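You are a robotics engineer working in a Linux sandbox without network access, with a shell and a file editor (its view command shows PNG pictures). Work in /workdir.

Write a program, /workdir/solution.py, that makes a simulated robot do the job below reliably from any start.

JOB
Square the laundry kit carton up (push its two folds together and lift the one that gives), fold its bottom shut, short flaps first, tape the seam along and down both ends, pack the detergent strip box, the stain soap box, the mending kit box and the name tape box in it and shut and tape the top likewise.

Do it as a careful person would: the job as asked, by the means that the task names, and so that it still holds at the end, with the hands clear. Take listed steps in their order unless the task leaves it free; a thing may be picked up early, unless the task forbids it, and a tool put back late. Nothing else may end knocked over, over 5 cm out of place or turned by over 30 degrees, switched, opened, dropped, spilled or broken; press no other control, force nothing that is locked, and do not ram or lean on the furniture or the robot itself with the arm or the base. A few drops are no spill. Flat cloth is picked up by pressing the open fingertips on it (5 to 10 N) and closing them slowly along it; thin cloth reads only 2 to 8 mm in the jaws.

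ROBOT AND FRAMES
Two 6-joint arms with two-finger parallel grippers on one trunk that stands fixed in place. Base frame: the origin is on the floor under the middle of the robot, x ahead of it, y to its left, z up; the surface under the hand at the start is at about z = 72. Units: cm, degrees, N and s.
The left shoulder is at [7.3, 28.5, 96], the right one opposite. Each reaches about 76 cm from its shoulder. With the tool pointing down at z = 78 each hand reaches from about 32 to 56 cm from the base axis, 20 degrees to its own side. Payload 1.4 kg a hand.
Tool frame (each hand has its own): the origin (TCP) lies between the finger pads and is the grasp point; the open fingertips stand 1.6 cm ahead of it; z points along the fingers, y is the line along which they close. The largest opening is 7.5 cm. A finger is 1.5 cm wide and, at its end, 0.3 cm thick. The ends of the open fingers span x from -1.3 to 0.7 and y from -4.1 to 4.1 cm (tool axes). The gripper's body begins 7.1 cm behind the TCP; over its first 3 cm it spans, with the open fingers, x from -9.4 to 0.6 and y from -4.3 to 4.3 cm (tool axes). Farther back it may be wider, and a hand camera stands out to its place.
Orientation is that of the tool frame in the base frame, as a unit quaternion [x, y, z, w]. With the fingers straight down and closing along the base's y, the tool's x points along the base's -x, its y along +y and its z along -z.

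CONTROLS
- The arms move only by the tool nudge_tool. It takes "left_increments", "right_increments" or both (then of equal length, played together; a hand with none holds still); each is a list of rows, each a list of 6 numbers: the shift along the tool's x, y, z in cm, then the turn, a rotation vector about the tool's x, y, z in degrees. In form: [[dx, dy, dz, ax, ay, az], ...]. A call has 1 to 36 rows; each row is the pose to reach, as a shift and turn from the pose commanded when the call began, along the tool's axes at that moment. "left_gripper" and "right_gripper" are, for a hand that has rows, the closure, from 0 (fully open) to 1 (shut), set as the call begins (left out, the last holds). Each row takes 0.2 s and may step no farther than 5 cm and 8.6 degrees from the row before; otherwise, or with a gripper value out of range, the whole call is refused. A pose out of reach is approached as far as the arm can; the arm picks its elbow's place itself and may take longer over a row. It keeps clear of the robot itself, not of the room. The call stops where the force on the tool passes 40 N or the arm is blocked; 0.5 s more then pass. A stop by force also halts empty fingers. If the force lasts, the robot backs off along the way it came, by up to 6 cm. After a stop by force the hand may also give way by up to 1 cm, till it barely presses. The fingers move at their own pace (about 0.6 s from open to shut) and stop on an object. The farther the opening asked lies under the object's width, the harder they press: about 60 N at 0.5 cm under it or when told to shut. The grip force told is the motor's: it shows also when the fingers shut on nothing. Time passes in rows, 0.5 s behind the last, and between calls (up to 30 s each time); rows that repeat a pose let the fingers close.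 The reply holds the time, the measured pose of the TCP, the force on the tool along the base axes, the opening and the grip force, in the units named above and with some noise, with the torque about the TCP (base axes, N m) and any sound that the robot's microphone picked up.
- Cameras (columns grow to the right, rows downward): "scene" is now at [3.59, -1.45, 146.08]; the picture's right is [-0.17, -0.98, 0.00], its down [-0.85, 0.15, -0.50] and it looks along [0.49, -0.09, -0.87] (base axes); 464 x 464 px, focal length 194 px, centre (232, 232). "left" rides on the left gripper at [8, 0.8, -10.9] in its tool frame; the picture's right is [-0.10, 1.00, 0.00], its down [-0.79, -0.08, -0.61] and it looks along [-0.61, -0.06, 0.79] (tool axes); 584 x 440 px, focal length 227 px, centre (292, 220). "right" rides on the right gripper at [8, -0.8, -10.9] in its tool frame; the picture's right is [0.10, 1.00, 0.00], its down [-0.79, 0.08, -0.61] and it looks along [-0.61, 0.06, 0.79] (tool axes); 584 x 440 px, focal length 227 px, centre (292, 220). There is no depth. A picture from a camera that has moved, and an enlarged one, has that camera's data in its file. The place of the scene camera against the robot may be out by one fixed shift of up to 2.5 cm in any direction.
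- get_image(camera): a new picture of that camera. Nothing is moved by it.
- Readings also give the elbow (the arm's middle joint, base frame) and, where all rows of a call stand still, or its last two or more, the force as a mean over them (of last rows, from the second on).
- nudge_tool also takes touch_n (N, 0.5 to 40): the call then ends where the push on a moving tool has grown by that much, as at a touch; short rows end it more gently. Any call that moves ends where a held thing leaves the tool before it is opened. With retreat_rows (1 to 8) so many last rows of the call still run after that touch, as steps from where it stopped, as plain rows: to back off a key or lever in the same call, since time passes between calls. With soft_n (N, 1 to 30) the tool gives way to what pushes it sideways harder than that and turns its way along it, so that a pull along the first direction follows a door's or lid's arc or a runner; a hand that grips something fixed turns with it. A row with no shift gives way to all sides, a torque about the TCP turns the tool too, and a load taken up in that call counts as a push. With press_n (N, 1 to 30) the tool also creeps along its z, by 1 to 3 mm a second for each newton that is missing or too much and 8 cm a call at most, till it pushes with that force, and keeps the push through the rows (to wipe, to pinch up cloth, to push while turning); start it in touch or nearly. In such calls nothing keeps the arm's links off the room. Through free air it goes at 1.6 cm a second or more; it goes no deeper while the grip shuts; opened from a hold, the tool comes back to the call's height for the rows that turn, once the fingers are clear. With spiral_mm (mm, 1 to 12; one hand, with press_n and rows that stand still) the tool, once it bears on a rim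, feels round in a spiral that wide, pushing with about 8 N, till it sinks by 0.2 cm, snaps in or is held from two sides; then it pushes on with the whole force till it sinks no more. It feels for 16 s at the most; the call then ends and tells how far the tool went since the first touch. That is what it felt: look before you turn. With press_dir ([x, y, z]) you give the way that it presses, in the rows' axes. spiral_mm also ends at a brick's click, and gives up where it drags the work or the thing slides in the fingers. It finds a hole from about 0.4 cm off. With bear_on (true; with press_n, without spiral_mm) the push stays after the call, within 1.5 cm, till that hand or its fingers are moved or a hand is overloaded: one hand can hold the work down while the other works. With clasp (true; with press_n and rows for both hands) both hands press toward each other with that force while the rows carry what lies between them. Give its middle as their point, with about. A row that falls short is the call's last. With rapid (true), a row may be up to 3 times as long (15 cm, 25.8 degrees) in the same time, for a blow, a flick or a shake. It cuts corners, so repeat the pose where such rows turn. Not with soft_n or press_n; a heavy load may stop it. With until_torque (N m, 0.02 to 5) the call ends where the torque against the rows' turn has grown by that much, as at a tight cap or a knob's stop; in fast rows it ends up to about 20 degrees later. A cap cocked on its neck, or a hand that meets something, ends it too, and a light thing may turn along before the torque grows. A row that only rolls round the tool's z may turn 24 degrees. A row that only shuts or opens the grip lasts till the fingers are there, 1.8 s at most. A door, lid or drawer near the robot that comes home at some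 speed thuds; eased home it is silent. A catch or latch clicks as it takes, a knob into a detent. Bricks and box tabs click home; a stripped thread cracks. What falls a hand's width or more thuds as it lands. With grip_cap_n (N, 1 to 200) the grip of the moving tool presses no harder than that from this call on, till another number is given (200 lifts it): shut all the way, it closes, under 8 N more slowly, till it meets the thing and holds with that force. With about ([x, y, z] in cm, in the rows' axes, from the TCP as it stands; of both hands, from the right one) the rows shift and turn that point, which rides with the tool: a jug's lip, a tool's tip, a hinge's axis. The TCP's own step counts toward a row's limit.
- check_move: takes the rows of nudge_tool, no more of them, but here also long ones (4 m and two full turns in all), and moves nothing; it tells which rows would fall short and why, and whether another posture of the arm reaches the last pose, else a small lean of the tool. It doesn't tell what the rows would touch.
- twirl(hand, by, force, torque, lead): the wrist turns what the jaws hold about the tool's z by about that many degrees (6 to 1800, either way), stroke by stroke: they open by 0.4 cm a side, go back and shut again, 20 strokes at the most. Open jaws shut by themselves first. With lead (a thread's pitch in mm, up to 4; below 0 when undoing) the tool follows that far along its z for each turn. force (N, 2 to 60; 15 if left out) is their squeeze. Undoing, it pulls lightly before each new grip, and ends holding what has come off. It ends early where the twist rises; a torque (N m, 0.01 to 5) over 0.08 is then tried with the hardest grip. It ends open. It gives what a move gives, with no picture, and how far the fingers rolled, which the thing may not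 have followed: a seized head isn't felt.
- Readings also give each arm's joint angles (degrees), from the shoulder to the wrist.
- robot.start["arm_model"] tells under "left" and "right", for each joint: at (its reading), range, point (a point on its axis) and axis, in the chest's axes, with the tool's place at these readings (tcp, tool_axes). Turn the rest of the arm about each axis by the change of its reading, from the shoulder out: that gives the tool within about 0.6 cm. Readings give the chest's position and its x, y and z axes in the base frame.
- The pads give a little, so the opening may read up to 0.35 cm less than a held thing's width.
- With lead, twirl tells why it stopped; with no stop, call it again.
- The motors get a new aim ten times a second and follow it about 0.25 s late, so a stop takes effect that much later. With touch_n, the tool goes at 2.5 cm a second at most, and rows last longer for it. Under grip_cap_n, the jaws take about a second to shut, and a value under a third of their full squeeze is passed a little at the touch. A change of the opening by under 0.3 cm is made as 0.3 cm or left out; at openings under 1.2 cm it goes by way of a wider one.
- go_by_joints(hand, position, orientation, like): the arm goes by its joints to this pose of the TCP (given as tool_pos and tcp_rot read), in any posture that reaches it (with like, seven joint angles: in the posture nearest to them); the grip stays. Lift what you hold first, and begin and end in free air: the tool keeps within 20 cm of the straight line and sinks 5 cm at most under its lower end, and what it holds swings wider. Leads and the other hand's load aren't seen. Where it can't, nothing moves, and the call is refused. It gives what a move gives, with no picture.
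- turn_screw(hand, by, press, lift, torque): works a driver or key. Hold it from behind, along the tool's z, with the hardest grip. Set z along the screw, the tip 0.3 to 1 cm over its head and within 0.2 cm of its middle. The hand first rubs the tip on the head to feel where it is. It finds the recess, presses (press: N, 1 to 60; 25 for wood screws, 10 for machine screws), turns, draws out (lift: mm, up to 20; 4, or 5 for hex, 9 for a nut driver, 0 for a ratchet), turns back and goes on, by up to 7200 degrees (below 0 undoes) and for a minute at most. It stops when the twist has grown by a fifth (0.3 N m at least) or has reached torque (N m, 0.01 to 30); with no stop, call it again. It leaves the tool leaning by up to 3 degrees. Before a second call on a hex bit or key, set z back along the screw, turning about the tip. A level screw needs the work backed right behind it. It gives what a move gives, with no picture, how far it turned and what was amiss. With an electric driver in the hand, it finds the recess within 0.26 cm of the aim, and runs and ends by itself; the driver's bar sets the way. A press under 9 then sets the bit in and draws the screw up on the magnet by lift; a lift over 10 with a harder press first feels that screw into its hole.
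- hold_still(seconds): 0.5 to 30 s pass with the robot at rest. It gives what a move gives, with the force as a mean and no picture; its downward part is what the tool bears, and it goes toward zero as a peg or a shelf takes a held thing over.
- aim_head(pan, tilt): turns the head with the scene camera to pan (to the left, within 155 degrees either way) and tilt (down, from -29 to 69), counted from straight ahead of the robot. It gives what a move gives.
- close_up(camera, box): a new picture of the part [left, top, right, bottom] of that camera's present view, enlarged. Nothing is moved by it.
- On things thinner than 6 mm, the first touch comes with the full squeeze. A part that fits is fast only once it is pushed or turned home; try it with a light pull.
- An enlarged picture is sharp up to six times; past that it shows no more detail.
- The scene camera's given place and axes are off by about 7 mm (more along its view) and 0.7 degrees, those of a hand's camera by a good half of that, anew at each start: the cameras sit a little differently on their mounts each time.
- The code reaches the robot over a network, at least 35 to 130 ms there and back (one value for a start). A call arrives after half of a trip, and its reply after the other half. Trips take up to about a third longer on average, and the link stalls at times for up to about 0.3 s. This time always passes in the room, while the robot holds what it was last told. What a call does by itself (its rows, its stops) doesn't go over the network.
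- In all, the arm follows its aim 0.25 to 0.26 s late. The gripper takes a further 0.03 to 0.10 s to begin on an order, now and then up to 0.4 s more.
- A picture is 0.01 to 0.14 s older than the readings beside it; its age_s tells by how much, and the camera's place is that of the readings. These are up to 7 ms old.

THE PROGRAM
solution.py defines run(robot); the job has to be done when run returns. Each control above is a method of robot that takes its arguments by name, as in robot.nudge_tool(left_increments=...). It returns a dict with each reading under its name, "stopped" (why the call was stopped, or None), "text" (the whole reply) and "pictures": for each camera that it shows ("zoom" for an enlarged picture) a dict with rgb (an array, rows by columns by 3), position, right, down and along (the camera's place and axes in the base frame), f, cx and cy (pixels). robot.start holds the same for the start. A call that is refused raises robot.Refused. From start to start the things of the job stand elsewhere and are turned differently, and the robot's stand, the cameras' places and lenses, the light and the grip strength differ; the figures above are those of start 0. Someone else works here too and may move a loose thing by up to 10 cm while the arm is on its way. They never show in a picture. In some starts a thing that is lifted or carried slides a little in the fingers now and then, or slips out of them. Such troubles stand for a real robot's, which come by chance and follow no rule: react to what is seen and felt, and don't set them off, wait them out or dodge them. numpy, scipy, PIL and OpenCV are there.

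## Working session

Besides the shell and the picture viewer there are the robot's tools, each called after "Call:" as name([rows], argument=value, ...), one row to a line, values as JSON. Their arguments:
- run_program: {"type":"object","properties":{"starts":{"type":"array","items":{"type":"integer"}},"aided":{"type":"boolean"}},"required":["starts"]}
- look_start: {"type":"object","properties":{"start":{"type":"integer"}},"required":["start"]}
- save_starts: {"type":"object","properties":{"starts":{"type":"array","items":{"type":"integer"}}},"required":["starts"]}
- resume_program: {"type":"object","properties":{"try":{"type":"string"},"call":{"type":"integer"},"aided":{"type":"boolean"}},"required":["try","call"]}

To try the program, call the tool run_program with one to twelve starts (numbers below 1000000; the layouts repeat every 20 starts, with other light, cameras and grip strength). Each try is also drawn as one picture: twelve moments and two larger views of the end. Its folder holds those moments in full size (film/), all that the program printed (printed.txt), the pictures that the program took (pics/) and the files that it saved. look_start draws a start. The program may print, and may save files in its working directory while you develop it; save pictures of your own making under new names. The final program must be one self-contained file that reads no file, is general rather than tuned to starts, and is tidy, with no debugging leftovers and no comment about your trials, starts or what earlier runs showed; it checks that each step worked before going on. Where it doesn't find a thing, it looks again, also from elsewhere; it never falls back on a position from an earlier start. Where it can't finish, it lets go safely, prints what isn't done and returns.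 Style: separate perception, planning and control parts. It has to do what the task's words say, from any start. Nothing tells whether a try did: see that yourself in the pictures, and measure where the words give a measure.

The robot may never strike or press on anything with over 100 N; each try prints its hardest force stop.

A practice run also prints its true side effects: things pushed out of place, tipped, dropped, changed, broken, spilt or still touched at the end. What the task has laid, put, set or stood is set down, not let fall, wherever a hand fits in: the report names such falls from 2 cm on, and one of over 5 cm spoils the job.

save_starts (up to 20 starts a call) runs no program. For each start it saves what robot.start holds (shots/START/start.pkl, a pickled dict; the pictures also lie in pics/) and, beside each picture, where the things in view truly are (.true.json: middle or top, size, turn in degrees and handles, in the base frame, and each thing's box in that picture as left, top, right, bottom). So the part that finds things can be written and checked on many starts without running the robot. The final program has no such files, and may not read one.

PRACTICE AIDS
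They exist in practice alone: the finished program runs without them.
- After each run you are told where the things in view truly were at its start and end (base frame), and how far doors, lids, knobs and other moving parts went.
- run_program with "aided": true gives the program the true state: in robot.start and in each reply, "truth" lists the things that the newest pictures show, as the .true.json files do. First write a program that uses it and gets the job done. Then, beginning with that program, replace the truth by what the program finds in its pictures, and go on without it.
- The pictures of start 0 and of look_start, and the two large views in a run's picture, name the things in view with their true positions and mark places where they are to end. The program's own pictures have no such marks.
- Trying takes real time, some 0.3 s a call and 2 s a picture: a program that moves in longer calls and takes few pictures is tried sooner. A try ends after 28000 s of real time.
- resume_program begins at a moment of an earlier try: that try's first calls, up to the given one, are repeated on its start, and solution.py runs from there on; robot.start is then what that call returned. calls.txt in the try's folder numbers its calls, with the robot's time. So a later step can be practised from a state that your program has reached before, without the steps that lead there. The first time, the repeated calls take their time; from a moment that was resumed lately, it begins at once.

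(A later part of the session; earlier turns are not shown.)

Call:
resume_program(try="012_start12", call=32, aided=true)

```text
start 12: the program ran to its end; ended at 163 s after 33 calls; force stops 2, the hardest at 50 N; side effects: none; picture: runs/013_start12/film.png
truly, at the start (base frame, cm): laundry kit carton middle [35.5, -9.1, 73.1], turned -90.0 degrees; detergent strip box middle [50.0, 8.8, 74.3], turned 51.0 degrees; laundry kit carton inside top [31.1, -9.1, 80.7], turned -90.0 degrees; stain soap box middle [32.1, 20.1, 74.4], turned -87.0 degrees; mending kit box middle [44.4, 24.6, 74.0], turned 5.0 degrees; name tape box middle [24.0, 15.4, 74.1], turned -93.0 degrees; laundry kit carton front bottom flap middle [26.6, -9.1, 73.1], turned to 0.0 degrees (shut 90.0, open 0.0); laundry kit carton left bottom flap middle [27.0, -5.6, 73.7], turned to 0.0 degrees (shut 90.0, open 0.0); laundry kit carton left wall middle [35.5, -5.5, 73.7], turned to 2.0 degrees (shut 90.0, open 0.0); black work board middle [36.5, -17.6, 72.4], turned -90.0 degrees; laundry kit carton back wall middle [35.5, -24.0, 74.0], turned to 178.0 degrees (shut 90.0, open 0.0); laundry kit carton back bottom flap middle [26.7, -24.1, 74.0], turned to 0.0 degrees (shut 90.0, open 0.0); laundry kit carton left top flap middle [44.0, -5.5, 73.7], turned to 0.0 degrees (shut 90.0, open 0.0); laundry kit carton front top flap middle [44.4, -9.0, 73.1], turned to 0.0 degrees (shut 90.0, open 0.0); laundry kit carton right bottom flap middle [27.1, -27.6, 73.3], turned to -0.0 degrees (shut 90.0, open 0.0); laundry kit carton right wall middle [35.6, -27.6, 73.3], turned to 2.0 degrees (shut 90.0, open 0.0)
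truly, at the end (base frame, cm): laundry kit carton middle [35.6, -7.1, 73.1], turned -90.0 degrees; detergent strip box middle [50.4, 9.6, 74.3], turned 53.0 degrees; laundry kit carton inside top [31.2, -7.1, 80.7], turned -90.0 degrees; stain soap box middle [32.1, 20.1, 74.4], turned -87.0 degrees; mending kit box middle [44.4, 24.5, 74.0], turned 5.0 degrees; name tape box middle [24.0, 15.4, 74.1], turned -93.0 degrees; laundry kit carton left wall middle [35.6, -3.3, 75.4], turned to 15.1 degrees (shut 90.0, open 0.0); laundry kit carton right wall middle [35.7, -25.4, 75.0], turned to 15.1 degrees (shut 90.0, open 0.0); laundry kit carton left bottom flap middle [27.1, -3.3, 75.4], turned to 0.0 degrees (shut 90.0, open 0.0); laundry kit carton left top flap middle [44.1, -3.2, 75.4], turned to 0.2 degrees (shut 90.0, open 0.0); laundry kit carton back wall middle [35.7, -21.6, 77.4], turned to 164.9 degrees (shut 90.0, open 0.0); laundry kit carton right top flap middle [44.2, -25.3, 75.0], turned to -0.0 degrees (shut 90.0, open 0.0); laundry kit carton right bottom flap middle [27.2, -25.4, 75.0], turned to -0.0 degrees (shut 90.0, open 0.0); laundry kit carton back top flap middle [44.6, -21.5, 77.4], turned to 0.0 degrees (shut 90.0, open 0.0); red tape gun middle [36.9, -50.6, 75.8], turned 0.0 degrees; laundry kit carton back bottom flap middle [26.8, -21.6, 77.4], turned to 0.0 degrees (shut 90.0, open 0.0)
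truly, parts that move: laundry kit carton front bottom flap turns from 90 (shut) to 0 (open) degrees: 0 at the start, 0 to 0 on the way, 0 at the end; laundry kit carton left bottom flap turns from 90 (shut) to 0 (open) degrees: 0 at the start, 0 to 0 on the way, 0 at the end; laundry kit carton left wall turns from 90 (shut) to 0 (open) degrees: 2 at the start, 2 to 94.1 on the way, 15.1 at the end; laundry kit carton back wall turns from 90 (shut) to 0 (open) degrees: 178 at the start, 85.9 to 178 on the way, 164.9 at the end; laundry kit carton back bottom flap turns from 90 (shut) to 0 (open) degrees: 0 at the start, 0 to 0 on the way, 0 at the end; laundry kit carton left top flap turns from 90 (shut) to 0 (open) degrees: 0 at the start, 0 to 1.4 on the way, 0.2 at the end; laundry kit carton front top flap turns from 90 (shut) to 0 (open) degrees: 0 at the start, 0 to 0 on the way, 0 at the end; laundry kit carton right bottom flap turns from 90 (shut) to 0 (open) degrees: -0 at the start, -0 to -0 on the way, -0 at the end
>> shift L[0.1 1. ] R[-34.5  17.1] FL[-1.2  2.1  0.8] FR[-0.7  0.4 -0.6] C[35.6, -18.3, 73.1] yaw-90.0 tilt0 Lt=1 Lw=40
>> cage L[11.7  0.8] R[-20.5   9.4] FL[ 1.3  7.4 10.7] FR[  3.3 -19.8  14.6] C[35.6, -18.4, 73.1] yaw-90.0 tilt0 Lt=1 Lw=33
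>> 95 L[11.9  0.9] R[-20.3   9.8] FL[0.6 5.2 4.8] FR[ 1.1 -6.5  3.6] C[35.6, -18.3, 73.1] yaw-91.0 tilt0 Lt=1 Lw=35
>> 100 L[12.1  0.9] R[-19.5  10.3] FL[1.3 3.6 3.2] FR[-1.5 -2.2  2.7] C[35.6, -18.2, 73.1] yaw-91.0 tilt0 Lt=1 Lw=40
>> left away L[29.8 13.8] R[-19.1  10.5] FL[-0.2 -0.4 -1.2] FR[-1.  -0.5  0.2] C[35.6, -17.8, 73.1] yaw-90.0 tilt0 Lt=1 Lw=40
>> 125 L[29.8 13.9] R[ 2.  15.7] FL[-0.4 -0.5 -0.5] FR[ 0.  -0.5 23.8] C[35.7, -9.2, 73.1] yaw-91.0 tilt0 Lt=1 Lw=94
>> back 85 L[29.8 13.9] R[-9.6 14.2] FL[-0.3 -0.5 -0.3] FR[-1.   1.4 -0.3] C[35.9, -9.2, 73.1] yaw-90.0 tilt0 Lt=1 Lw=47
>> off L[29.8 13.9] R[-11.5  15.8] FL[ 0.8  0.  -0.1] FR[-1.5  0.6  0. ] C[35.9, -9.2, 73.1] yaw-90.0 tilt0 Lt=1 Lw=47
>> 145 L[29.8 14. ] R[2.4 8.8] FL[ 1.4 -0.1 -0.5] FR[-1.2 -0.7  0.2] C[35.7, -7.5, 73.1] yaw-90.0 tilt0 Lt=1 Lw=30
>> back 85 L[29.8 14. ] R[-9.8 14.2] FL[ 1.5 -0.3  0.5] FR[-1.5  0.4 -1.2] C[35.7, -7.5, 73.1] yaw-90.0 tilt0 Lt=1 Lw=30
>> off L[29.8 14. ] R[-11.5  15.8] FL[ 0.3  0.3 -0.1] FR[-0.5  0.3 -0.7] C[35.7, -7.5, 73.1] yaw-90.0 tilt0 Lt=1 Lw=30
>> 160 L[29.8 14. ] R[4.2 5.7] FL[ 0.3  0.  -0.1] FR[-1.  -0.7  0.2] C[35.7, -7.2, 73.1] yaw-90.0 tilt0 Lw=18
>> back 85 L[29.8 14. ] R[-9.8 14.2] FL[-0.6 -0.7  0. ] FR[-0.6  0.4  0.4] C[35.7, -7.2, 73.1] yaw-90.0 tilt0 Lw=23
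>> off L[29.8 14. ] R[-11.5  15.8] FL[ 0.9  0.8 -0.6] FR[-1.   0.7 -0.7] C[35.7, -7.2, 73.1] yaw-90.0 tilt0 Lw=23
>> 172 L[29.8 14. ] R[4.9 2.9] FL[-0.2 -0.3 -0.3] FR[-0.6 -0.3  0.1] C[35.6, -7.1, 73.1] yaw-90.0 tilt0 Lw=7
>> back 85 L[29.8 14. ] R[-9.8 14.2] FL[ 0.4 -1.4 -1.3] FR[-1.3  0.6 -0.6] C[35.6, -7.1, 73.1] yaw-90.0 tilt0 Lw=15
>> off L[29.8 14. ] R[-11.5  15.7] FL[-0.1 -0.2  0.4] FR[-1.3 -0.1 -0.4] C[35.6, -7.1, 73.1] yaw-90.0 tilt0 Lw=15
>> off L[29.8 14. ] R[-14.5  18.3] FL[-0.3 -0.6 -0.3] FR[-0.7  0.5  0.1] C[35.6, -7.1, 73.1] yaw-90.0 tilt0 Lw=15
```

```bash
cd /workdir && ls -la . dev runs | head -80 && cat dev/base.py dev/ctl.py
```

```text
.:
total 56
drwxr-xr-x  8 agent agent  4096 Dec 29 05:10 .
drwxr-xr-x 22 root  root   4096 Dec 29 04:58 ..
drwxr-xr-x  2 agent agent  4096 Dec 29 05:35 dev
-rwxr-xr-x  1 agent agent   250 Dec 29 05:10 mk.sh
-rw-r--r--  1 agent agent   645 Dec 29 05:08 mont.py
drwxr-xr-x  2 agent agent  4096 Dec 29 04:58 pics
drwxr-xr-x 14 agent agent  4096 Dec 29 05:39 runs
drwxr-xr-x 22 agent agent  4096 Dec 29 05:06 shots
-rw-r--r--  1 agent agent 15045 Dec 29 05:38 solution.py
drwxr-xr-x  3 agent agent  4096 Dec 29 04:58 start0
drwxr-xr-x  2 agent agent  4096 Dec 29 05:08 v

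dev:
total 56
drwxr-xr-x 2 agent agent 4096 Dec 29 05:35 .
drwxr-xr-x 8 agent agent 4096 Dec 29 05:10 ..
-rw-r--r-- 1 agent agent 4830 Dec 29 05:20 base.py
-rw-r--r-- 1 agent agent 8439 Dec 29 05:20 ctl.py
-rw-r--r-- 1 agent agent 1335 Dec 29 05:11 e1.py
-rw-r--r-- 1 agent agent 1628 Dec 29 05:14 e2.py
-rw-r--r-- 1 agent agent 1473 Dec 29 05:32 e3.py
-rw-r--r-- 1 agent agent  750 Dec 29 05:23 e4.py
-rw-r--r-- 1 agent agent 1776 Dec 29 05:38 e5.py
-rw-r--r-- 1 agent agent  568 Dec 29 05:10 kin_test.py
-rw-r--r-- 1 agent agent 1488 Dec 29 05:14 tools.py

runs:
total 56
drwxr-xr-x 14 agent agent 4096 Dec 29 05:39 .
drwxr-xr-x  8 agent agent 4096 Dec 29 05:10 ..
drwxr-xr-x  4 agent agent 4096 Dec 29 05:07 002_start1
drwxr-xr-x  4 agent agent 4096 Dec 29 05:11 003_start4
drwxr-xr-x  4 agent agent 4096 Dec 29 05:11 004_start4
drwxr-xr-x  4 agent agent 4096 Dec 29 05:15 005_start4
drwxr-xr-x  4 agent agent 4096 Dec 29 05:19 006_start2
drwxr-xr-x  4 agent agent 4096 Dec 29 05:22 007_start6
drwxr-xr-x  4 agent agent 4096 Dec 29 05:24 008_start8
drwxr-xr-x  4 agent agent 4096 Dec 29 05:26 009_start12
drwxr-xr-x  4 agent agent 4096 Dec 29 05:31 010_start12
drwxr-xr-x  4 agent agent 4096 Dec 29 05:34 011_start12
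drwxr-xr-x  4 agent agent 4096 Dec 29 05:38 012_start12
drwxr-xr-x  4 agent agent 4096 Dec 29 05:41 013_start12
import math
import re
import numpy as np
import cv2
from scipy.spatial.transform import Rotation, Slerp

X, Y, Z = np.eye(3)


def unit(v):
    v = np.asarray(v, float)
    return v / np.linalg.norm(v)


def rot(axis, degrees):
    """Rotation matrix about an axis."""
    return cv2.Rodrigues(unit(axis) * np.radians(degrees))[0]


def rotvec(R):
    """Rotation vector of a matrix, in degrees."""
    return Rotation.from_matrix(R).as_rotvec(degrees=True)


def pose(R=None, p=(0, 0, 0)):
    T = np.eye(4)
    if R is not None:
        T[:3, :3] = R
    T[:3, 3] = p
    return T


def inv(T):
    return pose(T[:3, :3].T, -T[:3, :3].T @ T[:3, 3])


def apply(T, points):
    return np.asarray(points, float) @ T[:3, :3].T + T[:3, 3]


def shifted(T, v):
    return pose(T[:3, :3], T[:3, 3] + np.asarray(v, float))


def turned(T, axis, degrees, about):
    R = rot(axis, degrees)
    about = np.asarray(about, float)
    return pose(R, about - R @ about) @ T


def axes_zx(z, x):
    """Tool axes with the fingers along z and the camera side as near to x as can be."""
    z = unit(z)
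    x = unit(np.asarray(x, float) - z * np.dot(x, z))
    return np.column_stack([x, np.cross(z, x), z])


def between(A, B, s):
    w = rotvec(A[:3, :3].T @ B[:3, :3])
    return pose(A[:3, :3] @ cv2.Rodrigues(np.radians(w * s))[0], A[:3, 3] * (1 - s) + B[:3, 3] * s)


def gap(A, B):
    """Distance (cm) and angle (degrees) between two poses."""
    return np.linalg.norm(A[:3, 3] - B[:3, 3]), np.linalg.norm(rotvec(A[:3, :3].T @ B[:3, :3]))


class Kinematics:
    """One arm's geometry in the base frame: yaw, three pitches, wrist yaw and roll."""
    USED = [0, 1, 3, 4, 5, 6]
    STRAIGHT = np.array([0.0, 0.0, 90.0, 0.0, 90.0, 0.0])

    def __init__(self, model, chest):
        self.at = np.array(model['at'])[self.USED]
        self.range = np.array(model['range'])[self.USED]
        self.points = np.array(model['point'])[self.USED] + chest
        self.axes = np.array([unit(model['axis'][i]) for i in self.USED])
        u, _, vt = np.linalg.svd(np.array(model['tool_axes']).T)
        self.home = pose(u @ vt, np.array(model['tcp']) + chest)
        tool, p, a = self.chain(self.STRAIGHT)
        self.base, self.shoulder = p[0], p[1] - p[0] * [1, 1, 0]
        self.upper = np.linalg.norm(p[2] - p[1])
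        self.fore = np.linalg.norm(p[3] - p[2])
        self.fore_rise = np.arctan2(p[3, 2] - p[2, 2], p[3, 0] - p[2, 0])
        self.wrist = p[4, 0] - p[3, 0]
        self.wrist_in_tool = apply(inv(tool), [p[4, 0], p[3, 1], p[3, 2]])
        self.signs = np.sign([a[0, 2], a[4, 2], a[5, 0]])

    def chain(self, q):
        R, t = np.eye(3), np.zeros(3)
        points, axes = np.empty((6, 3)), np.empty((6, 3))
        for i in range(6):
            points[i], axes[i] = R @ self.points[i] + t, R @ self.axes[i]
            step = cv2.Rodrigues(axes[i] * np.radians(q[i] - self.at[i]))[0]
            R, t = step @ R, step @ (t - points[i]) + points[i]
        return pose(R, t) @ self.home, points, axes

    def forward(self, q):
        return self.chain(q)[0]

    def solve(self, T):
        """Joint angles (elbow up, limits ignored) for a pose; None when it is out of reach."""
        w = T[:3, :3] @ self.wrist_in_tool + T[:3, 3]
        dx, dy = w[0] - self.base[0], w[1] - self.base[1]
        yaw, radius = math.atan2(dy, dx), math.hypot(dx, dy)
        c, s = math.cos(yaw), math.sin(yaw)
        (xa, _, za), (xb, _, zb), (xc, _, zc) = np.array([[c, s, 0], [-s, c, 0], [0, 0, 1]]) @ T[:3, :3]
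        pitch = math.atan2(-zc, za)
        side = math.asin(max(-1.0, min(1.0, zb)))
        cp, sp = math.cos(pitch), math.sin(pitch)
        ahead, up = xa * cp - xc * sp, xa * sp + xc * cp
        roll = math.atan2(xb * math.cos(side) - ahead * math.sin(side), -up)
        r = radius - self.wrist * cp - self.shoulder[0]
        h = w[2] + self.wrist * sp - self.shoulder[2]
        d = math.hypot(r, h)
        if not abs(self.upper - self.fore) < d < self.upper + self.fore:
            return None
        lift = math.atan2(h, r) + math.acos((self.upper ** 2 + d * d - self.fore ** 2) / (2 * self.upper * d))
        if lift < -math.pi / 2:
            lift += 2 * math.pi
        fore = math.atan2(h - self.upper * math.sin(lift), r - self.upper * math.cos(lift))
        shoulder = math.pi / 2 - lift
        elbow = self.fore_rise - fore - shoulder
        bend = (pitch - shoulder - elbow + math.pi) % (2 * math.pi) - math.pi
        a, b, c = self.signs
        return self.STRAIGHT + np.degrees([a * yaw, shoulder, elbow, bend, b * side, c * roll])

    def margin(self, T):
        """Degrees left to the nearest joint limit at a pose."""
        q = self.solve(T)
        if q is None:
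            return -180.0
        return float(np.minimum(q - self.range[:, 0], self.range[:, 1] - q).min())


class Camera:
    """A picture with its pinhole model."""

    def __init__(self, picture):
        self.rgb = np.ascontiguousarray(picture['rgb'], dtype=np.uint8)
        u, _, vt = np.linalg.svd(np.column_stack([picture['right'], picture['down'], picture['along']]))
        self.T = pose(u @ vt, picture['position'])
        self.f, self.centre = picture['f'], np.array([picture['cx'], picture['cy']]) - 0.5

    def project(self, points):
        p = apply(inv(self.T), points)
        return p[..., :2] / np.maximum(p[..., 2:], 1e-3) * self.f + self.centre

    def rays(self, pixels):
        d = (np.asarray(pixels, float) - self.centre) / self.f
        return np.concatenate([d, np.ones(d.shape[:-1] + (1,))], -1) @ self.T[:3, :3].T

    def on_level(self, pixels, z):
        d = self.rays(pixels)
        return self.T[:3, 3] + d * ((z - self.T[2, 3]) / d[..., 2:])


class Arm:
    def __init__(self, side, start):
        self.side = side
        self.kin = Kinematics(start['arm_model'][side], np.array(start['chest position']))
        self.read(start)
        self.aim = self.pose.copy()

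    def read(self, reply):
        s = self.side
        self.pose = pose(Rotation.from_quat(reply[s + '_tcp_rot']).as_matrix(), reply[s + '_tool_pos'])
        self.force = np.array(reply[s + '_wrist_force'], float)
        self.torque = np.array(reply[s + '_torque'], float)
        self.width = reply[s + '_width']
        self.q = np.array(reply[s + '_joint angles'])[Kinematics.USED]


class Rig:
    """The robot, commanded by absolute poses."""
    VERBOSE = True

    def __init__(self, robot):
        self.robot = robot
        self.left, self.right = Arm('left', robot.start), Arm('right', robot.start)
        self.arms = {'left': self.left, 'right': self.right}
        self.reply = robot.start
        self.n = 0

    def call(self, name, **kw):
        self.n += 1
        return getattr(self.robot, name)(**kw)

    def take(self, reply):
        self.reply = reply
        for arm in self.arms.values():
            arm.read(reply)

    def picture(self, camera, box=None):
        if box is None:
            r = self.call('get_image', camera=camera)
            c = Camera(r['pictures'][camera])
        else:
            r = self.call('close_up', camera=camera, box=[int(v) for v in box])
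            c = Camera(r['pictures']['zoom'])
        c.truth = r.get('truth')
        c.n = self.n
        return c

    def move(self, left=None, right=None, speed=15.0, spin=35.0, grip=None, hold=0, **options):
        """Run the hands through their waypoints together; returns why it stopped early, or None."""
        paths = {}
        for side, way in (('left', left), ('right', right)):
            if way is not None:
                paths[side] = [self.arms[side].aim] + (list(way) if isinstance(way, list) else [way])
        legs = max(len(p) for p in paths.values())
        rows = {side: [] for side in paths}
        for side, p in paths.items():
            p += [p[-1]] * (legs - len(p))
        for i in range(1, legs):
            gaps = [gap(p[i - 1], p[i]) for p in paths.values()]
            n = max(1, math.ceil(max(max(d / min(0.2 * speed, 4.8), a / min(0.2 * spin, 8.3)) for d, a in gaps) - 1e-6))
            for side, p in paths.items():
                rows[side] += [between(p[i - 1], p[i], (k + 1) / n) for k in range(n)]
        for side in rows:
            rows[side] += [rows[side][-1]] * hold
        total = len(next(iter(rows.values())))
        size = math.ceil(total / math.ceil(total / 36))
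        for first in range(0, total, size):
            kw = dict(options)
            for side in rows:
                back = inv(self.arms[side].aim)
                steps = [back @ T for T in rows[side][first:first + size]]
                kw[side + '_increments'] = [[round(float(v), 3) for v in (*S[:3, 3], *rotvec(S[:3, :3]))] for S in steps]
                if grip and side in grip:
                    kw[side + '_gripper'] = float(grip[side])
            reply = self.call('nudge_tool', **kw)
            self.take(reply)
            short = [k for k in reply if 'out of reach' in k]
            for side in rows:
                arm = self.arms[side]
                chunk = rows[side][first:first + size]
                if any(side in k for k in short):
                    arm.aim = arm.pose.copy()
                elif reply['stopped']:
                    arm.aim = self.stop_aim(arm, [arm.aim] + chunk, reply['stopped'])
                else:
                    arm.aim = chunk[-1]
            if self.VERBOSE:
                self.log(rows, reply)
            if reply['stopped'] or short:
                return reply['stopped'] or reply[short[0]]
        return None

    @staticmethod
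    def stop_aim(arm, rows, why):
        """Where the command lies after a stop: on the rows, as far along as the tool got."""
        if "on the row's line" not in why:
            return arm.pose.copy()
        last = min(int(re.search(r'row (\d+)', why).group(1)), len(rows) - 1)
        near = [between(rows[i], rows[i + 1], s) for i in range(max(0, last - 4), last) for s in np.linspace(0, 1, 21)]
        return min(near, key=lambda T: np.hypot(*np.multiply(gap(T, arm.pose), (1, 0.1))))

    def log(self, sides, reply):
        s = f"#{self.n} t={reply['t']}"
        for side in sides:
            a = self.arms[side]
            s += f" {side[0].upper()} p={a.pose[:3, 3].round(1).tolist()} e={(a.pose[:3, 3] - a.aim[:3, 3]).round(2).tolist()} r={rotvec(a.pose[:3, :3] @ a.aim[:3, :3].T).round(1).tolist()} F={a.force.tolist()} w={a.width}"
        known = ('stopped', 'text', 't', 'truth', 'pictures', 'chest position', 'chest axes', 'head pan, tilt')
        for k, v in reply.items():
            if k not in known and not k.startswith(('left_', 'right_', 'stopped')) and 'joints allow' not in k:
                s += f' | {k}: {v}'
        if reply['stopped']:
            s += ' | STOP ' + str(reply['stopped']).replace("the force on the tool changed by as much as was asked; the commanded pose now lies on the row's line, as far along as the tool got", 'touch')
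        print(s)

    def travel(self, left=None, right=None, **options):
        """Go to poses along straight lines in joint space."""
        goals = {s: T for s, T in (('left', left), ('right', right)) if T is not None}
        ends = {s: (self.arms[s].kin.solve(self.arms[s].aim), self.arms[s].kin.solve(T)) for s, T in goals.items()}
        n = max(2, int(max(np.abs(b - a).max() for a, b in ends.values()) / 6) + 1)
        ways = {s: [self.arms[s].kin.forward(a + (b - a) * k / n) for k in range(1, n)] + [goals[s]] for s, (a, b) in ends.items()}
        options.setdefault('speed', 24)
        options.setdefault('spin', 42)
        return self.move(**ways, **options)

    def shot(self, name, camera='scene', at=None, size=25):
        """Debug picture."""
        if at is None:
            c = self.picture(camera)
        else:
            c0 = Camera(self.robot.start['pictures']['scene']) if not hasattr(self, 'scene0') else self.scene0
            u = c0.project(at)
            h = c0.f * size / 2 / np.linalg.norm(np.array(at) - c0.T[:3, 3])
            u = np.clip(u, h, 464 - h) if h < 232 else np.array([232, 232])
            h = min(h, 232)
            c = self.picture('scene', [u[0] - h, u[1] - h, u[0] + h, u[1] + h])
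        import pickle
        from PIL import Image
        Image.fromarray(c.rgb).save(name + '.png')
        pickle.dump(dict(T=c.T, f=c.f, centre=c.centre, truth=c.truth, left=self.left.pose, right=self.right.pose, n=self.n), open(name + '.pkl', 'wb'))
        return c


def tool_down(yaw=0.0, lean=0.0):
    """Tool axes pointing down, turned by yaw, the fingers leant forward by lean."""
    return rot(Z, yaw) @ rot(Y, 180 - lean)


TIP = np.array([-0.3, 0, 1.6])


def tip_at(R, p, tip=TIP):
    return pose(R, np.asarray(p, float) - R @ tip)


def things(g):
    return {t['name'].replace('laundry kit carton', 'c'): t for t in g.reply.get('truth', [])}


def state(g, tag=''):
    T = things(g)
    s = '>> ' + tag
    for n, t in sorted(T.items()):
        if n == 'c':
            s += f" C{t['centre']} yaw{t['yaw']} tilt{t['tilt']}"
        elif 'now' in t:
            w = n.split()
            if n == 'c left wall' or (w[-1] == 'flap' and abs(t['now']) > 0.5):
                s += f" {w[1][0].upper()}{w[2][0]}={t['now']:.0f}"
    print(s)
```

```bash
cd /workdir && cat dev/e3.py; cat dev/tools.py; cat mk.sh; cat mont.py; cat dev/kin_test.py | head -30
```

```text
def run(robot):
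    g=Rig(robot); R=g.right; L=g.left
    np.set_printoptions(precision=1,suppress=True)
    c=things(g)['c']; B=pose(rot(Z,c['yaw']+90),[*c['centre'][:2],72.9])   # front wall centre
    D=tool_down()
    lp=lambda y,z,lean=28: B@tip_at(rot(X,-lean)@D,[0,y,z])
    rp=lambda y,z,lean=8: B@tip_at(rot(X,lean)@D,[0,y,z])
    tip=lambda a: apply(inv(B)@a.pose,TIP).round(2)[1:]
    g.VERBOSE=False
    g.travel(left=lp(11.0,4),right=rp(-27.5,4),grip={'left':1,'right':1})
    g.move(left=lp(11.0,-2),speed=2,touch_n=8)
    zl=tip(L)[1]
    g.move(right=rp(-27.5,-2),speed=2,touch_n=8)
    zr=tip(R)[1]
    g.move(left=lp(11,zl-.2),right=rp(-27.5,zr+.2),speed=3,hold=2)
    st=lambda tag: state(g,f'{tag} L{tip(L)} R{tip(R)} FL{L.force} FR{R.force}')
    g.move(left=lp(9.3,zl-.2),right=rp(-20.5,zr+.6),speed=3,hold=2); st('push')
    g.shot('s0','right')
    for a,ex,lean in ((8,5.2,28),(16,5.2,28),(25,4.5,28),(35,3.5,28),(50,2.5,28),(65,2,28),(80,1.5,30),(90,1.5,36),(100,1.5,44)):
        y=-10.3-15*np.cos(np.radians(a))+ex; z=15*np.sin(np.radians(a))-0.5-min(a,60)/60*1.5
        g.move(left=lp(9.3+min(a,50)/50*1.2,zl-.2,lean),right=rp(y,zr+z+.2),speed=5,hold=2); st(f'a={a}')
    g.shot('s1','right');g.shot('s2','left')
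    for k in range(4):
        g.move(right=shifted(R.aim,[0,-3,0]),speed=5,hold=2); st('back')
    g.take(g.call('hold_still',seconds=5)); st('5s')
    g.take(g.call('hold_still',seconds=20)); st('25s')
    g.shot('s3','right')
import sys,json,pickle
sys.path.insert(0,'/workdir/dev')
from base import *
exec(open('/workdir/dev/ctl.py').read())
from PIL import Image
np.set_printoptions(precision=2,suppress=True,linewidth=170)
def load(path):
    j=json.load(open(path+'.json')); j['rgb']=np.array(Image.open(path+'.png').convert('RGB')); return Camera(j)
def ortho(c,z,x0,x1,y0,y1,s=20,grid=2):
    xs=np.arange(x1,x0,-1/s); ys=np.arange(y1,y0,-1/s)
    P=np.stack(np.broadcast_arrays(xs[:,None],ys[None,:],z),-1)
    u=c.project(P).astype(np.float32)
    im=cv2.remap(c.rgb,u[...,0],u[...,1],cv2.INTER_CUBIC)
    if grid:
        o=im.copy()
        for x in range(int(x0),int(x1)+1):
            if x%grid==0: r=int((x1-x)*s); cv2.line(o,(0,r),(9999,r),(0,255,0),1); cv2.putText(im,str(x),(0,r),0,.4,(0,255,255)); cv2.putText(o,str(x),(0,r),0,.4,(0,255,255))
        for y in range(int(y0),int(y1)+1):
            if y%grid==0: r=int((y1-y)*s); cv2.line(o,(r,0),(r,9999),(0,255,0),1); cv2.putText(im,str(y),(r,10),0,.35,(0,255,255)); cv2.putText(o,str(y),(r,10),0,.35,(0,255,255))
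        im=cv2.addWeighted(im,.75,o,.25,0)
    return im
def save(im,f='/workdir/v/m.png'): Image.fromarray(im).save(f)
def loadp(path):
    d=pickle.load(open(path+'.pkl','rb')); c=Camera.__new__(Camera); c.__dict__.update(d); c.rgb=np.array(Image.open(path+'.png').convert('RGB')); return c
def ortho_T(c,T,x0,x1,y0,y1,s=20,grid=2,z=0):
    import copy
    d=copy.copy(c); d.T=inv(T)@c.T
    return ortho(d,z,x0,x1,y0,y1,s,grid)
#!/bin/bash
# usage: mk.sh file...   (files in dev/, concatenated after base+ctl)
cd /workdir; f=""; for a in "$@"; do f="$f dev/$a.py"; done; cat dev/base.py dev/ctl.py $f > solution.py; python3 -c "import ast;ast.parse(open('solution.py').read())"
import sys
from PIL import Image, ImageDraw
def mont(files,out='v/m.png',cols=3,w=None):
    ims=[Image.open(f).convert('RGB') for f in files]
    if w: ims=[im.resize((w,int(im.height*w/im.width)),Image.LANCZOS) for im in ims]
    W=max(i.width for i in ims);H=max(i.height for i in ims)
    cols=min(cols,len(ims))
    M=Image.new('RGB',(W*cols,H*((len(ims)+cols-1)//cols)))
    for j,im in enumerate(ims):
        ImageDraw.Draw(im).text((3,3),files[j].split('/')[-1],fill=(255,0,255))
        M.paste(im,(W*(j%cols),H*(j//cols)))
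    M.save(out)
if __name__=='__main__':
    a=sys.argv[1:]
    mont(a[2:],cols=int(a[0]),w=int(a[1]) or None)
import pickle,sys
sys.path.insert(0,'/workdir/dev')
from base import *
np.set_printoptions(precision=2,suppress=True,linewidth=160)
d=pickle.load(open('/workdir/shots/1/start.pkl','rb'))
K={s:Kinematics(d['arm_model'][s],np.array(d['chest position'])) for s in ('left','right')}
if __name__=='__main__':
  rng=np.random.default_rng(0)
  for s in K:
    k=K[s]
    for i in range(6):
        q=np.array([rng.uniform(-60,60),rng.uniform(-20,60),rng.uniform(50,150),rng.uniform(-80,60),rng.uniform(20,160),rng.uniform(-110,110)])
        print(q,k.solve(k.forward(q))-q)
```

View /workdir/start0/pics/000_scene.png

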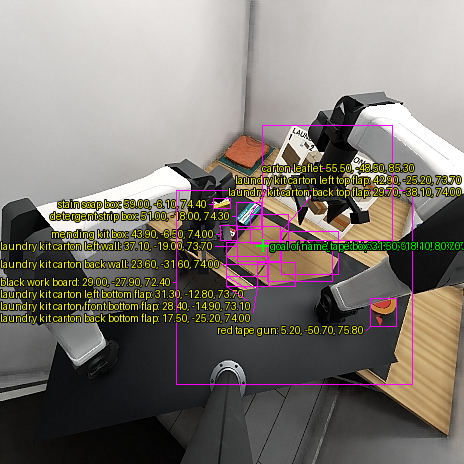

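```bash
cd /workdir && ls runs/011_start12 runs/011_start12/* | head -60; cat runs/011_start12/printed.txt; cat shots/12/pics/000_scene.true.json | head -c 6000; nproc; free -g
```

```text
runs/011_start12/calls.txt
runs/011_start12/film.png
runs/011_start12/printed.txt
runs/011_start12/s0.pkl
runs/011_start12/s0.png
runs/011_start12/s1.pkl
runs/011_start12/s1.png
runs/011_start12/s2.pkl
runs/011_start12/s2.png
runs/011_start12/s3.pkl
runs/011_start12/s3.png
runs/011_start12/solution.py

runs/011_start12:
calls.txt
film
film.png
pics
printed.txt
s0.pkl
s0.png
s1.pkl
s1.png
s2.pkl
s2.png
s3.pkl
s3.png
solution.py

runs/011_start12/film:
00_0s.png
01_5s.png
02_5s.png
03_13s.png
04_19s.png
05_24s.png
06_24s.png
07_29s.png
08_40s.png
09_60s.png
10_60s.png
11_60s.png

runs/011_start12/pics:
000_left.json
000_left.png
000_right.json
000_right.png
000_scene.json
000_scene.png
008_right.json
008_right.png
020_right.json
020_right.png
021_left.json
021_left.png
031_right.json
031_right.png
>> push L[10.7  0.4] R[-25.1   0.1] FL[ 2.2 12.6 14.6] FR[  0.4 -17.7  -1.1] C[35.6, -8.3, 73.1] yaw-90.0 tilt0 Lw=2
>> a=8 L[10.8  0.4] R[-25.    1.1] FL[ 1.4 10.9 13.2] FR[ -0.3 -18.5  -0.2] C[35.6, -8.3, 73.1] yaw-90.0 tilt0 Lw=6
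>> a=16 L[10.8  0.3] R[-24.6   3.1] FL[ 3.2  9.8 14.7] FR[  0.2 -20.5   1.8] C[35.6, -8.2, 73.1] yaw-90.0 tilt0 Lw=13
>> a=25 L[10.9  0.4] R[-24.1   5. ] FL[ 1.8  7.3 12.1] FR[  1.4 -15.7   2.9] C[35.6, -8.2, 73.1] yaw-90.0 tilt0 Lw=21
>> a=35 L[10.9  0.4] R[-23.2   7.1] FL[ 1.7  7.6 11.8] FR[  1.9 -12.4   3.6] C[35.6, -8.3, 73.1] yaw-90.0 tilt0 Lw=30
>> a=50 L[11.   0.4] R[-21.4   9.5] FL[1.4 4.9 6.8] FR[  1.8 -11.9   6.9] C[35.6, -8.3, 73.1] yaw-90.0 tilt0 Lw=41
>> a=65 L[11.   0.4] R[-19.   11.7] FL[1.7 6.2 7.4] FR[  2.3 -15.2  15.4] C[35.6, -8.3, 73.1] yaw-90.0 tilt0 Lw=54
>> a=80 L[11.1  0.4] R[-16.1  13.3] FL[1.5 5.4 7.4] FR[  4.  -13.7  25. ] C[35.6, -8.3, 73.1] yaw-90.0 tilt0 Lt=1 Lw=66
>> a=90 L[11.1  0.4] R[-9.3 12.8] FL[ 1.4  7.4 10.8] FR[-1.2 -2.3  1.1] C[35.5, -8.3, 73.3] yaw-90.0 tilt1 Lt=2 Lw=95
>> a=100 L[11.2  0.5] R[-6.7 12.5] FL[ 0.8 10.1 10.5] FR[-0.5 -1.3  0.4] C[35.5, -8.3, 73.3] yaw-90.0 tilt1 Lt=3 Lw=106
>> back L[11.2  0.5] R[-9.4 12.5] FL[ 0.1 10.3  9.7] FR[ 1.1 -0.4 -0.7] C[35.5, -8.3, 73.2] yaw-90.0 tilt1 Lt=1 Lw=95
>> back L[11.2  0.5] R[-12.3  12.4] FL[ 1.1  9.7 10.5] FR[ 0.9 -0.2  0. ] C[35.5, -8.3, 73.2] yaw-91.0 tilt1 Lt=1 Lw=84
>> back L[11.1  0.5] R[-15.3  12.5] FL[0.5 7.9 8.3] FR[ 1.3 -0.8  0.3] C[35.5, -8.3, 73.3] yaw-90.0 tilt1 Lt=1 Lw=72
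>> back L[11.1  0.5] R[-18.2  12.5] FL[-0.2  7.4  7.7] FR[ 0.5 -0.2 -1. ] C[35.5, -8.3, 73.1] yaw-90.0 tilt0 Lt=1 Lw=61
>> 5s L[11.1  0.5] R[-18.2  12.5] FL[0.7 9.7 9.9] FR[-0.1  0.4  0.2] C[35.5, -8.3, 73.1] yaw-90.0 tilt0 Lt=1 Lw=61
>> 25s L[11.   0.5] R[-18.2  12.6] FL[0.5 9.  9.5] FR[-0.5 -0.8  0. ] C[35.5, -8.4, 73.1] yaw-90.0 tilt0 Lt=1 Lw=61
{"time_s": 0.0, "things": [{"name": "laundry kit carton", "centre": [35.5, -9.1, 73.1], "size": [22.0, 10.1, 0.4], "yaw": -90.0, "tilt": 0, "foot_top_z": [72.9, 73.2]}, {"name": "detergent strip box", "centre": [50.0, 8.8, 74.3], "size": [12.0, 5.5, 2.8], "yaw": 51.0, "tilt": 0, "foot_top_z": [72.9, 75.7], "box": [277, 162, 306, 209]}, {"name": "laundry kit carton inside", "top": [31.1, -9.1, 80.7], "size": [20.8, 13.8], "yaw": -90.0}, {"name": "stain soap box", "centre": [32.1, 20.1, 74.4], "size": [8.5, 5.2, 3.0], "yaw": -87.0, "tilt": 0, "foot_top_z": [72.9, 75.9], "box": [187, 155, 211, 191]}, {"name": "mending kit box", "centre": [44.4, 24.6, 74.0], "size": [8.0, 5.0, 2.2], "yaw": 5.0, "tilt": 0, "foot_top_z": [72.9, 75.1], "box": [217, 137, 236, 162]}, {"name": "name tape box", "centre": [24.0, 15.4, 74.1], "size": [9.0, 3.4, 2.4], "yaw": -93.0, "tilt": 0, "foot_top_z": [72.9, 75.3], "box": [168, 201, 178, 215]}, {"name": "laundry kit carton front bottom flap", "centre": [26.6, -9.1, 73.1], "handles": [[23.7, -5.5, 73.1]], "moves": "turns", "axis": [0.0, 1.0, 0.0], "pivot": [30.5, -9.1, 73.1], "now": 0.0, "shut_open": [90.0, 0.0], "box": [180, 247, 244, 340]}, {"name": "laundry kit carton left bottom flap", "centre": [27.0, -5.6, 73.7], "handles": [[24.1, -8.0, 73.8]], "moves": "turns", "axis": [0.0, -1.0, 0.03], "pivot": [30.9, -5.5, 73.7], "now": 0.0, "shut_open": [90.0, 0.0], "box": [181, 234, 246, 303]}, {"name": "laundry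 kit carton left wall", "centre": [35.5, -5.5, 73.7], "moves": "turns", "axis": [-1.0, 0.0, 0.0], "pivot": [35.5, -13.0, 73.8], "now": 2.0, "shut_open": [90.0, 0.0], "box": [217, 220, 293, 290]}, {"name": "black work board", "centre": [36.5, -17.6, 72.4], "size": [88.0, 34.0, 0.9], "yaw": -90.0, "tilt": 0, "foot_top_z": [72.0, 72.9], "box": [160, 151, 464, 464]}, {"name": "laundry kit carton back wall", "centre": [35.5, -24.0, 74.0], "moves": "turns", "axis": [-1.0, 0.0, 0.0], "pivot": [35.6, -35.0, 73.8], "now": 178.0, "shut_open": [90.0, 0.0], "box": [244, 273, 360, 406]}, {"name": "laundry kit carton back bottom flap", "centre": [26.7, -24.1, 74.0], "handles": [[23.7, -27.6, 74.0]], "moves": "turns", "axis": [0.0, -1.0, 0.0], "pivot": [30.5, -24.0, 74.0], "now": 0.0, "shut_open": [90.0, 0.0], "box": [206, 292, 301, 423]}, {"name": "laundry kit carton left top flap", "centre": [44.0, -5.5, 73.7], "handles": [[47.0, -5.5, 73.7]], "moves": "turns", "axis": [0.0, 1.0, -0.03], "pivot": [40.2, -5.5, 73.7], "now": 0.0, "shut_open": [90.0, 0.0], "box": [261, 210, 329, 273]}, {"name": "laundry kit carton front top flap", "centre": [44.4, -9.0, 73.1], "handles": [[47.4, -9.0, 73.1]], "moves": "turns", "axis": [0.0, -1.0, 0.0], "pivot": [40.6, -9.0, 73.1], "now": 0.0, "shut_open": [90.0, 0.0], "box": [295, 211, 330, 274]}, {"name": "laundry kit carton right bottom flap", "centre": [27.1, -27.6, 73.3], "handles": [[24.1, -25.2, 73.3]], "moves": "turns", "axis": [0.0, 1.0, -0.03], "pivot": [30.9, -27.6, 73.3], "now": -0.0, "shut_open": [90.0, 0.0], "box": [258, 403, 301, 422]}, {"name": "laundry kit carton right wall", "centre": [35.6, -27.6, 73.3], "moves": "turns", "axis": [-1.0, 0.0, 0.0], "pivot": [35.5, -20.1, 73.2], "now": 2.0, "shut_open": [90.0, 0.0], "box": [305, 383, 356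, 405]}]}2
               total        used        free      shared  buff/cache   available
Mem:               3           0           3           0           0           3
Swap:              0           0           0
```

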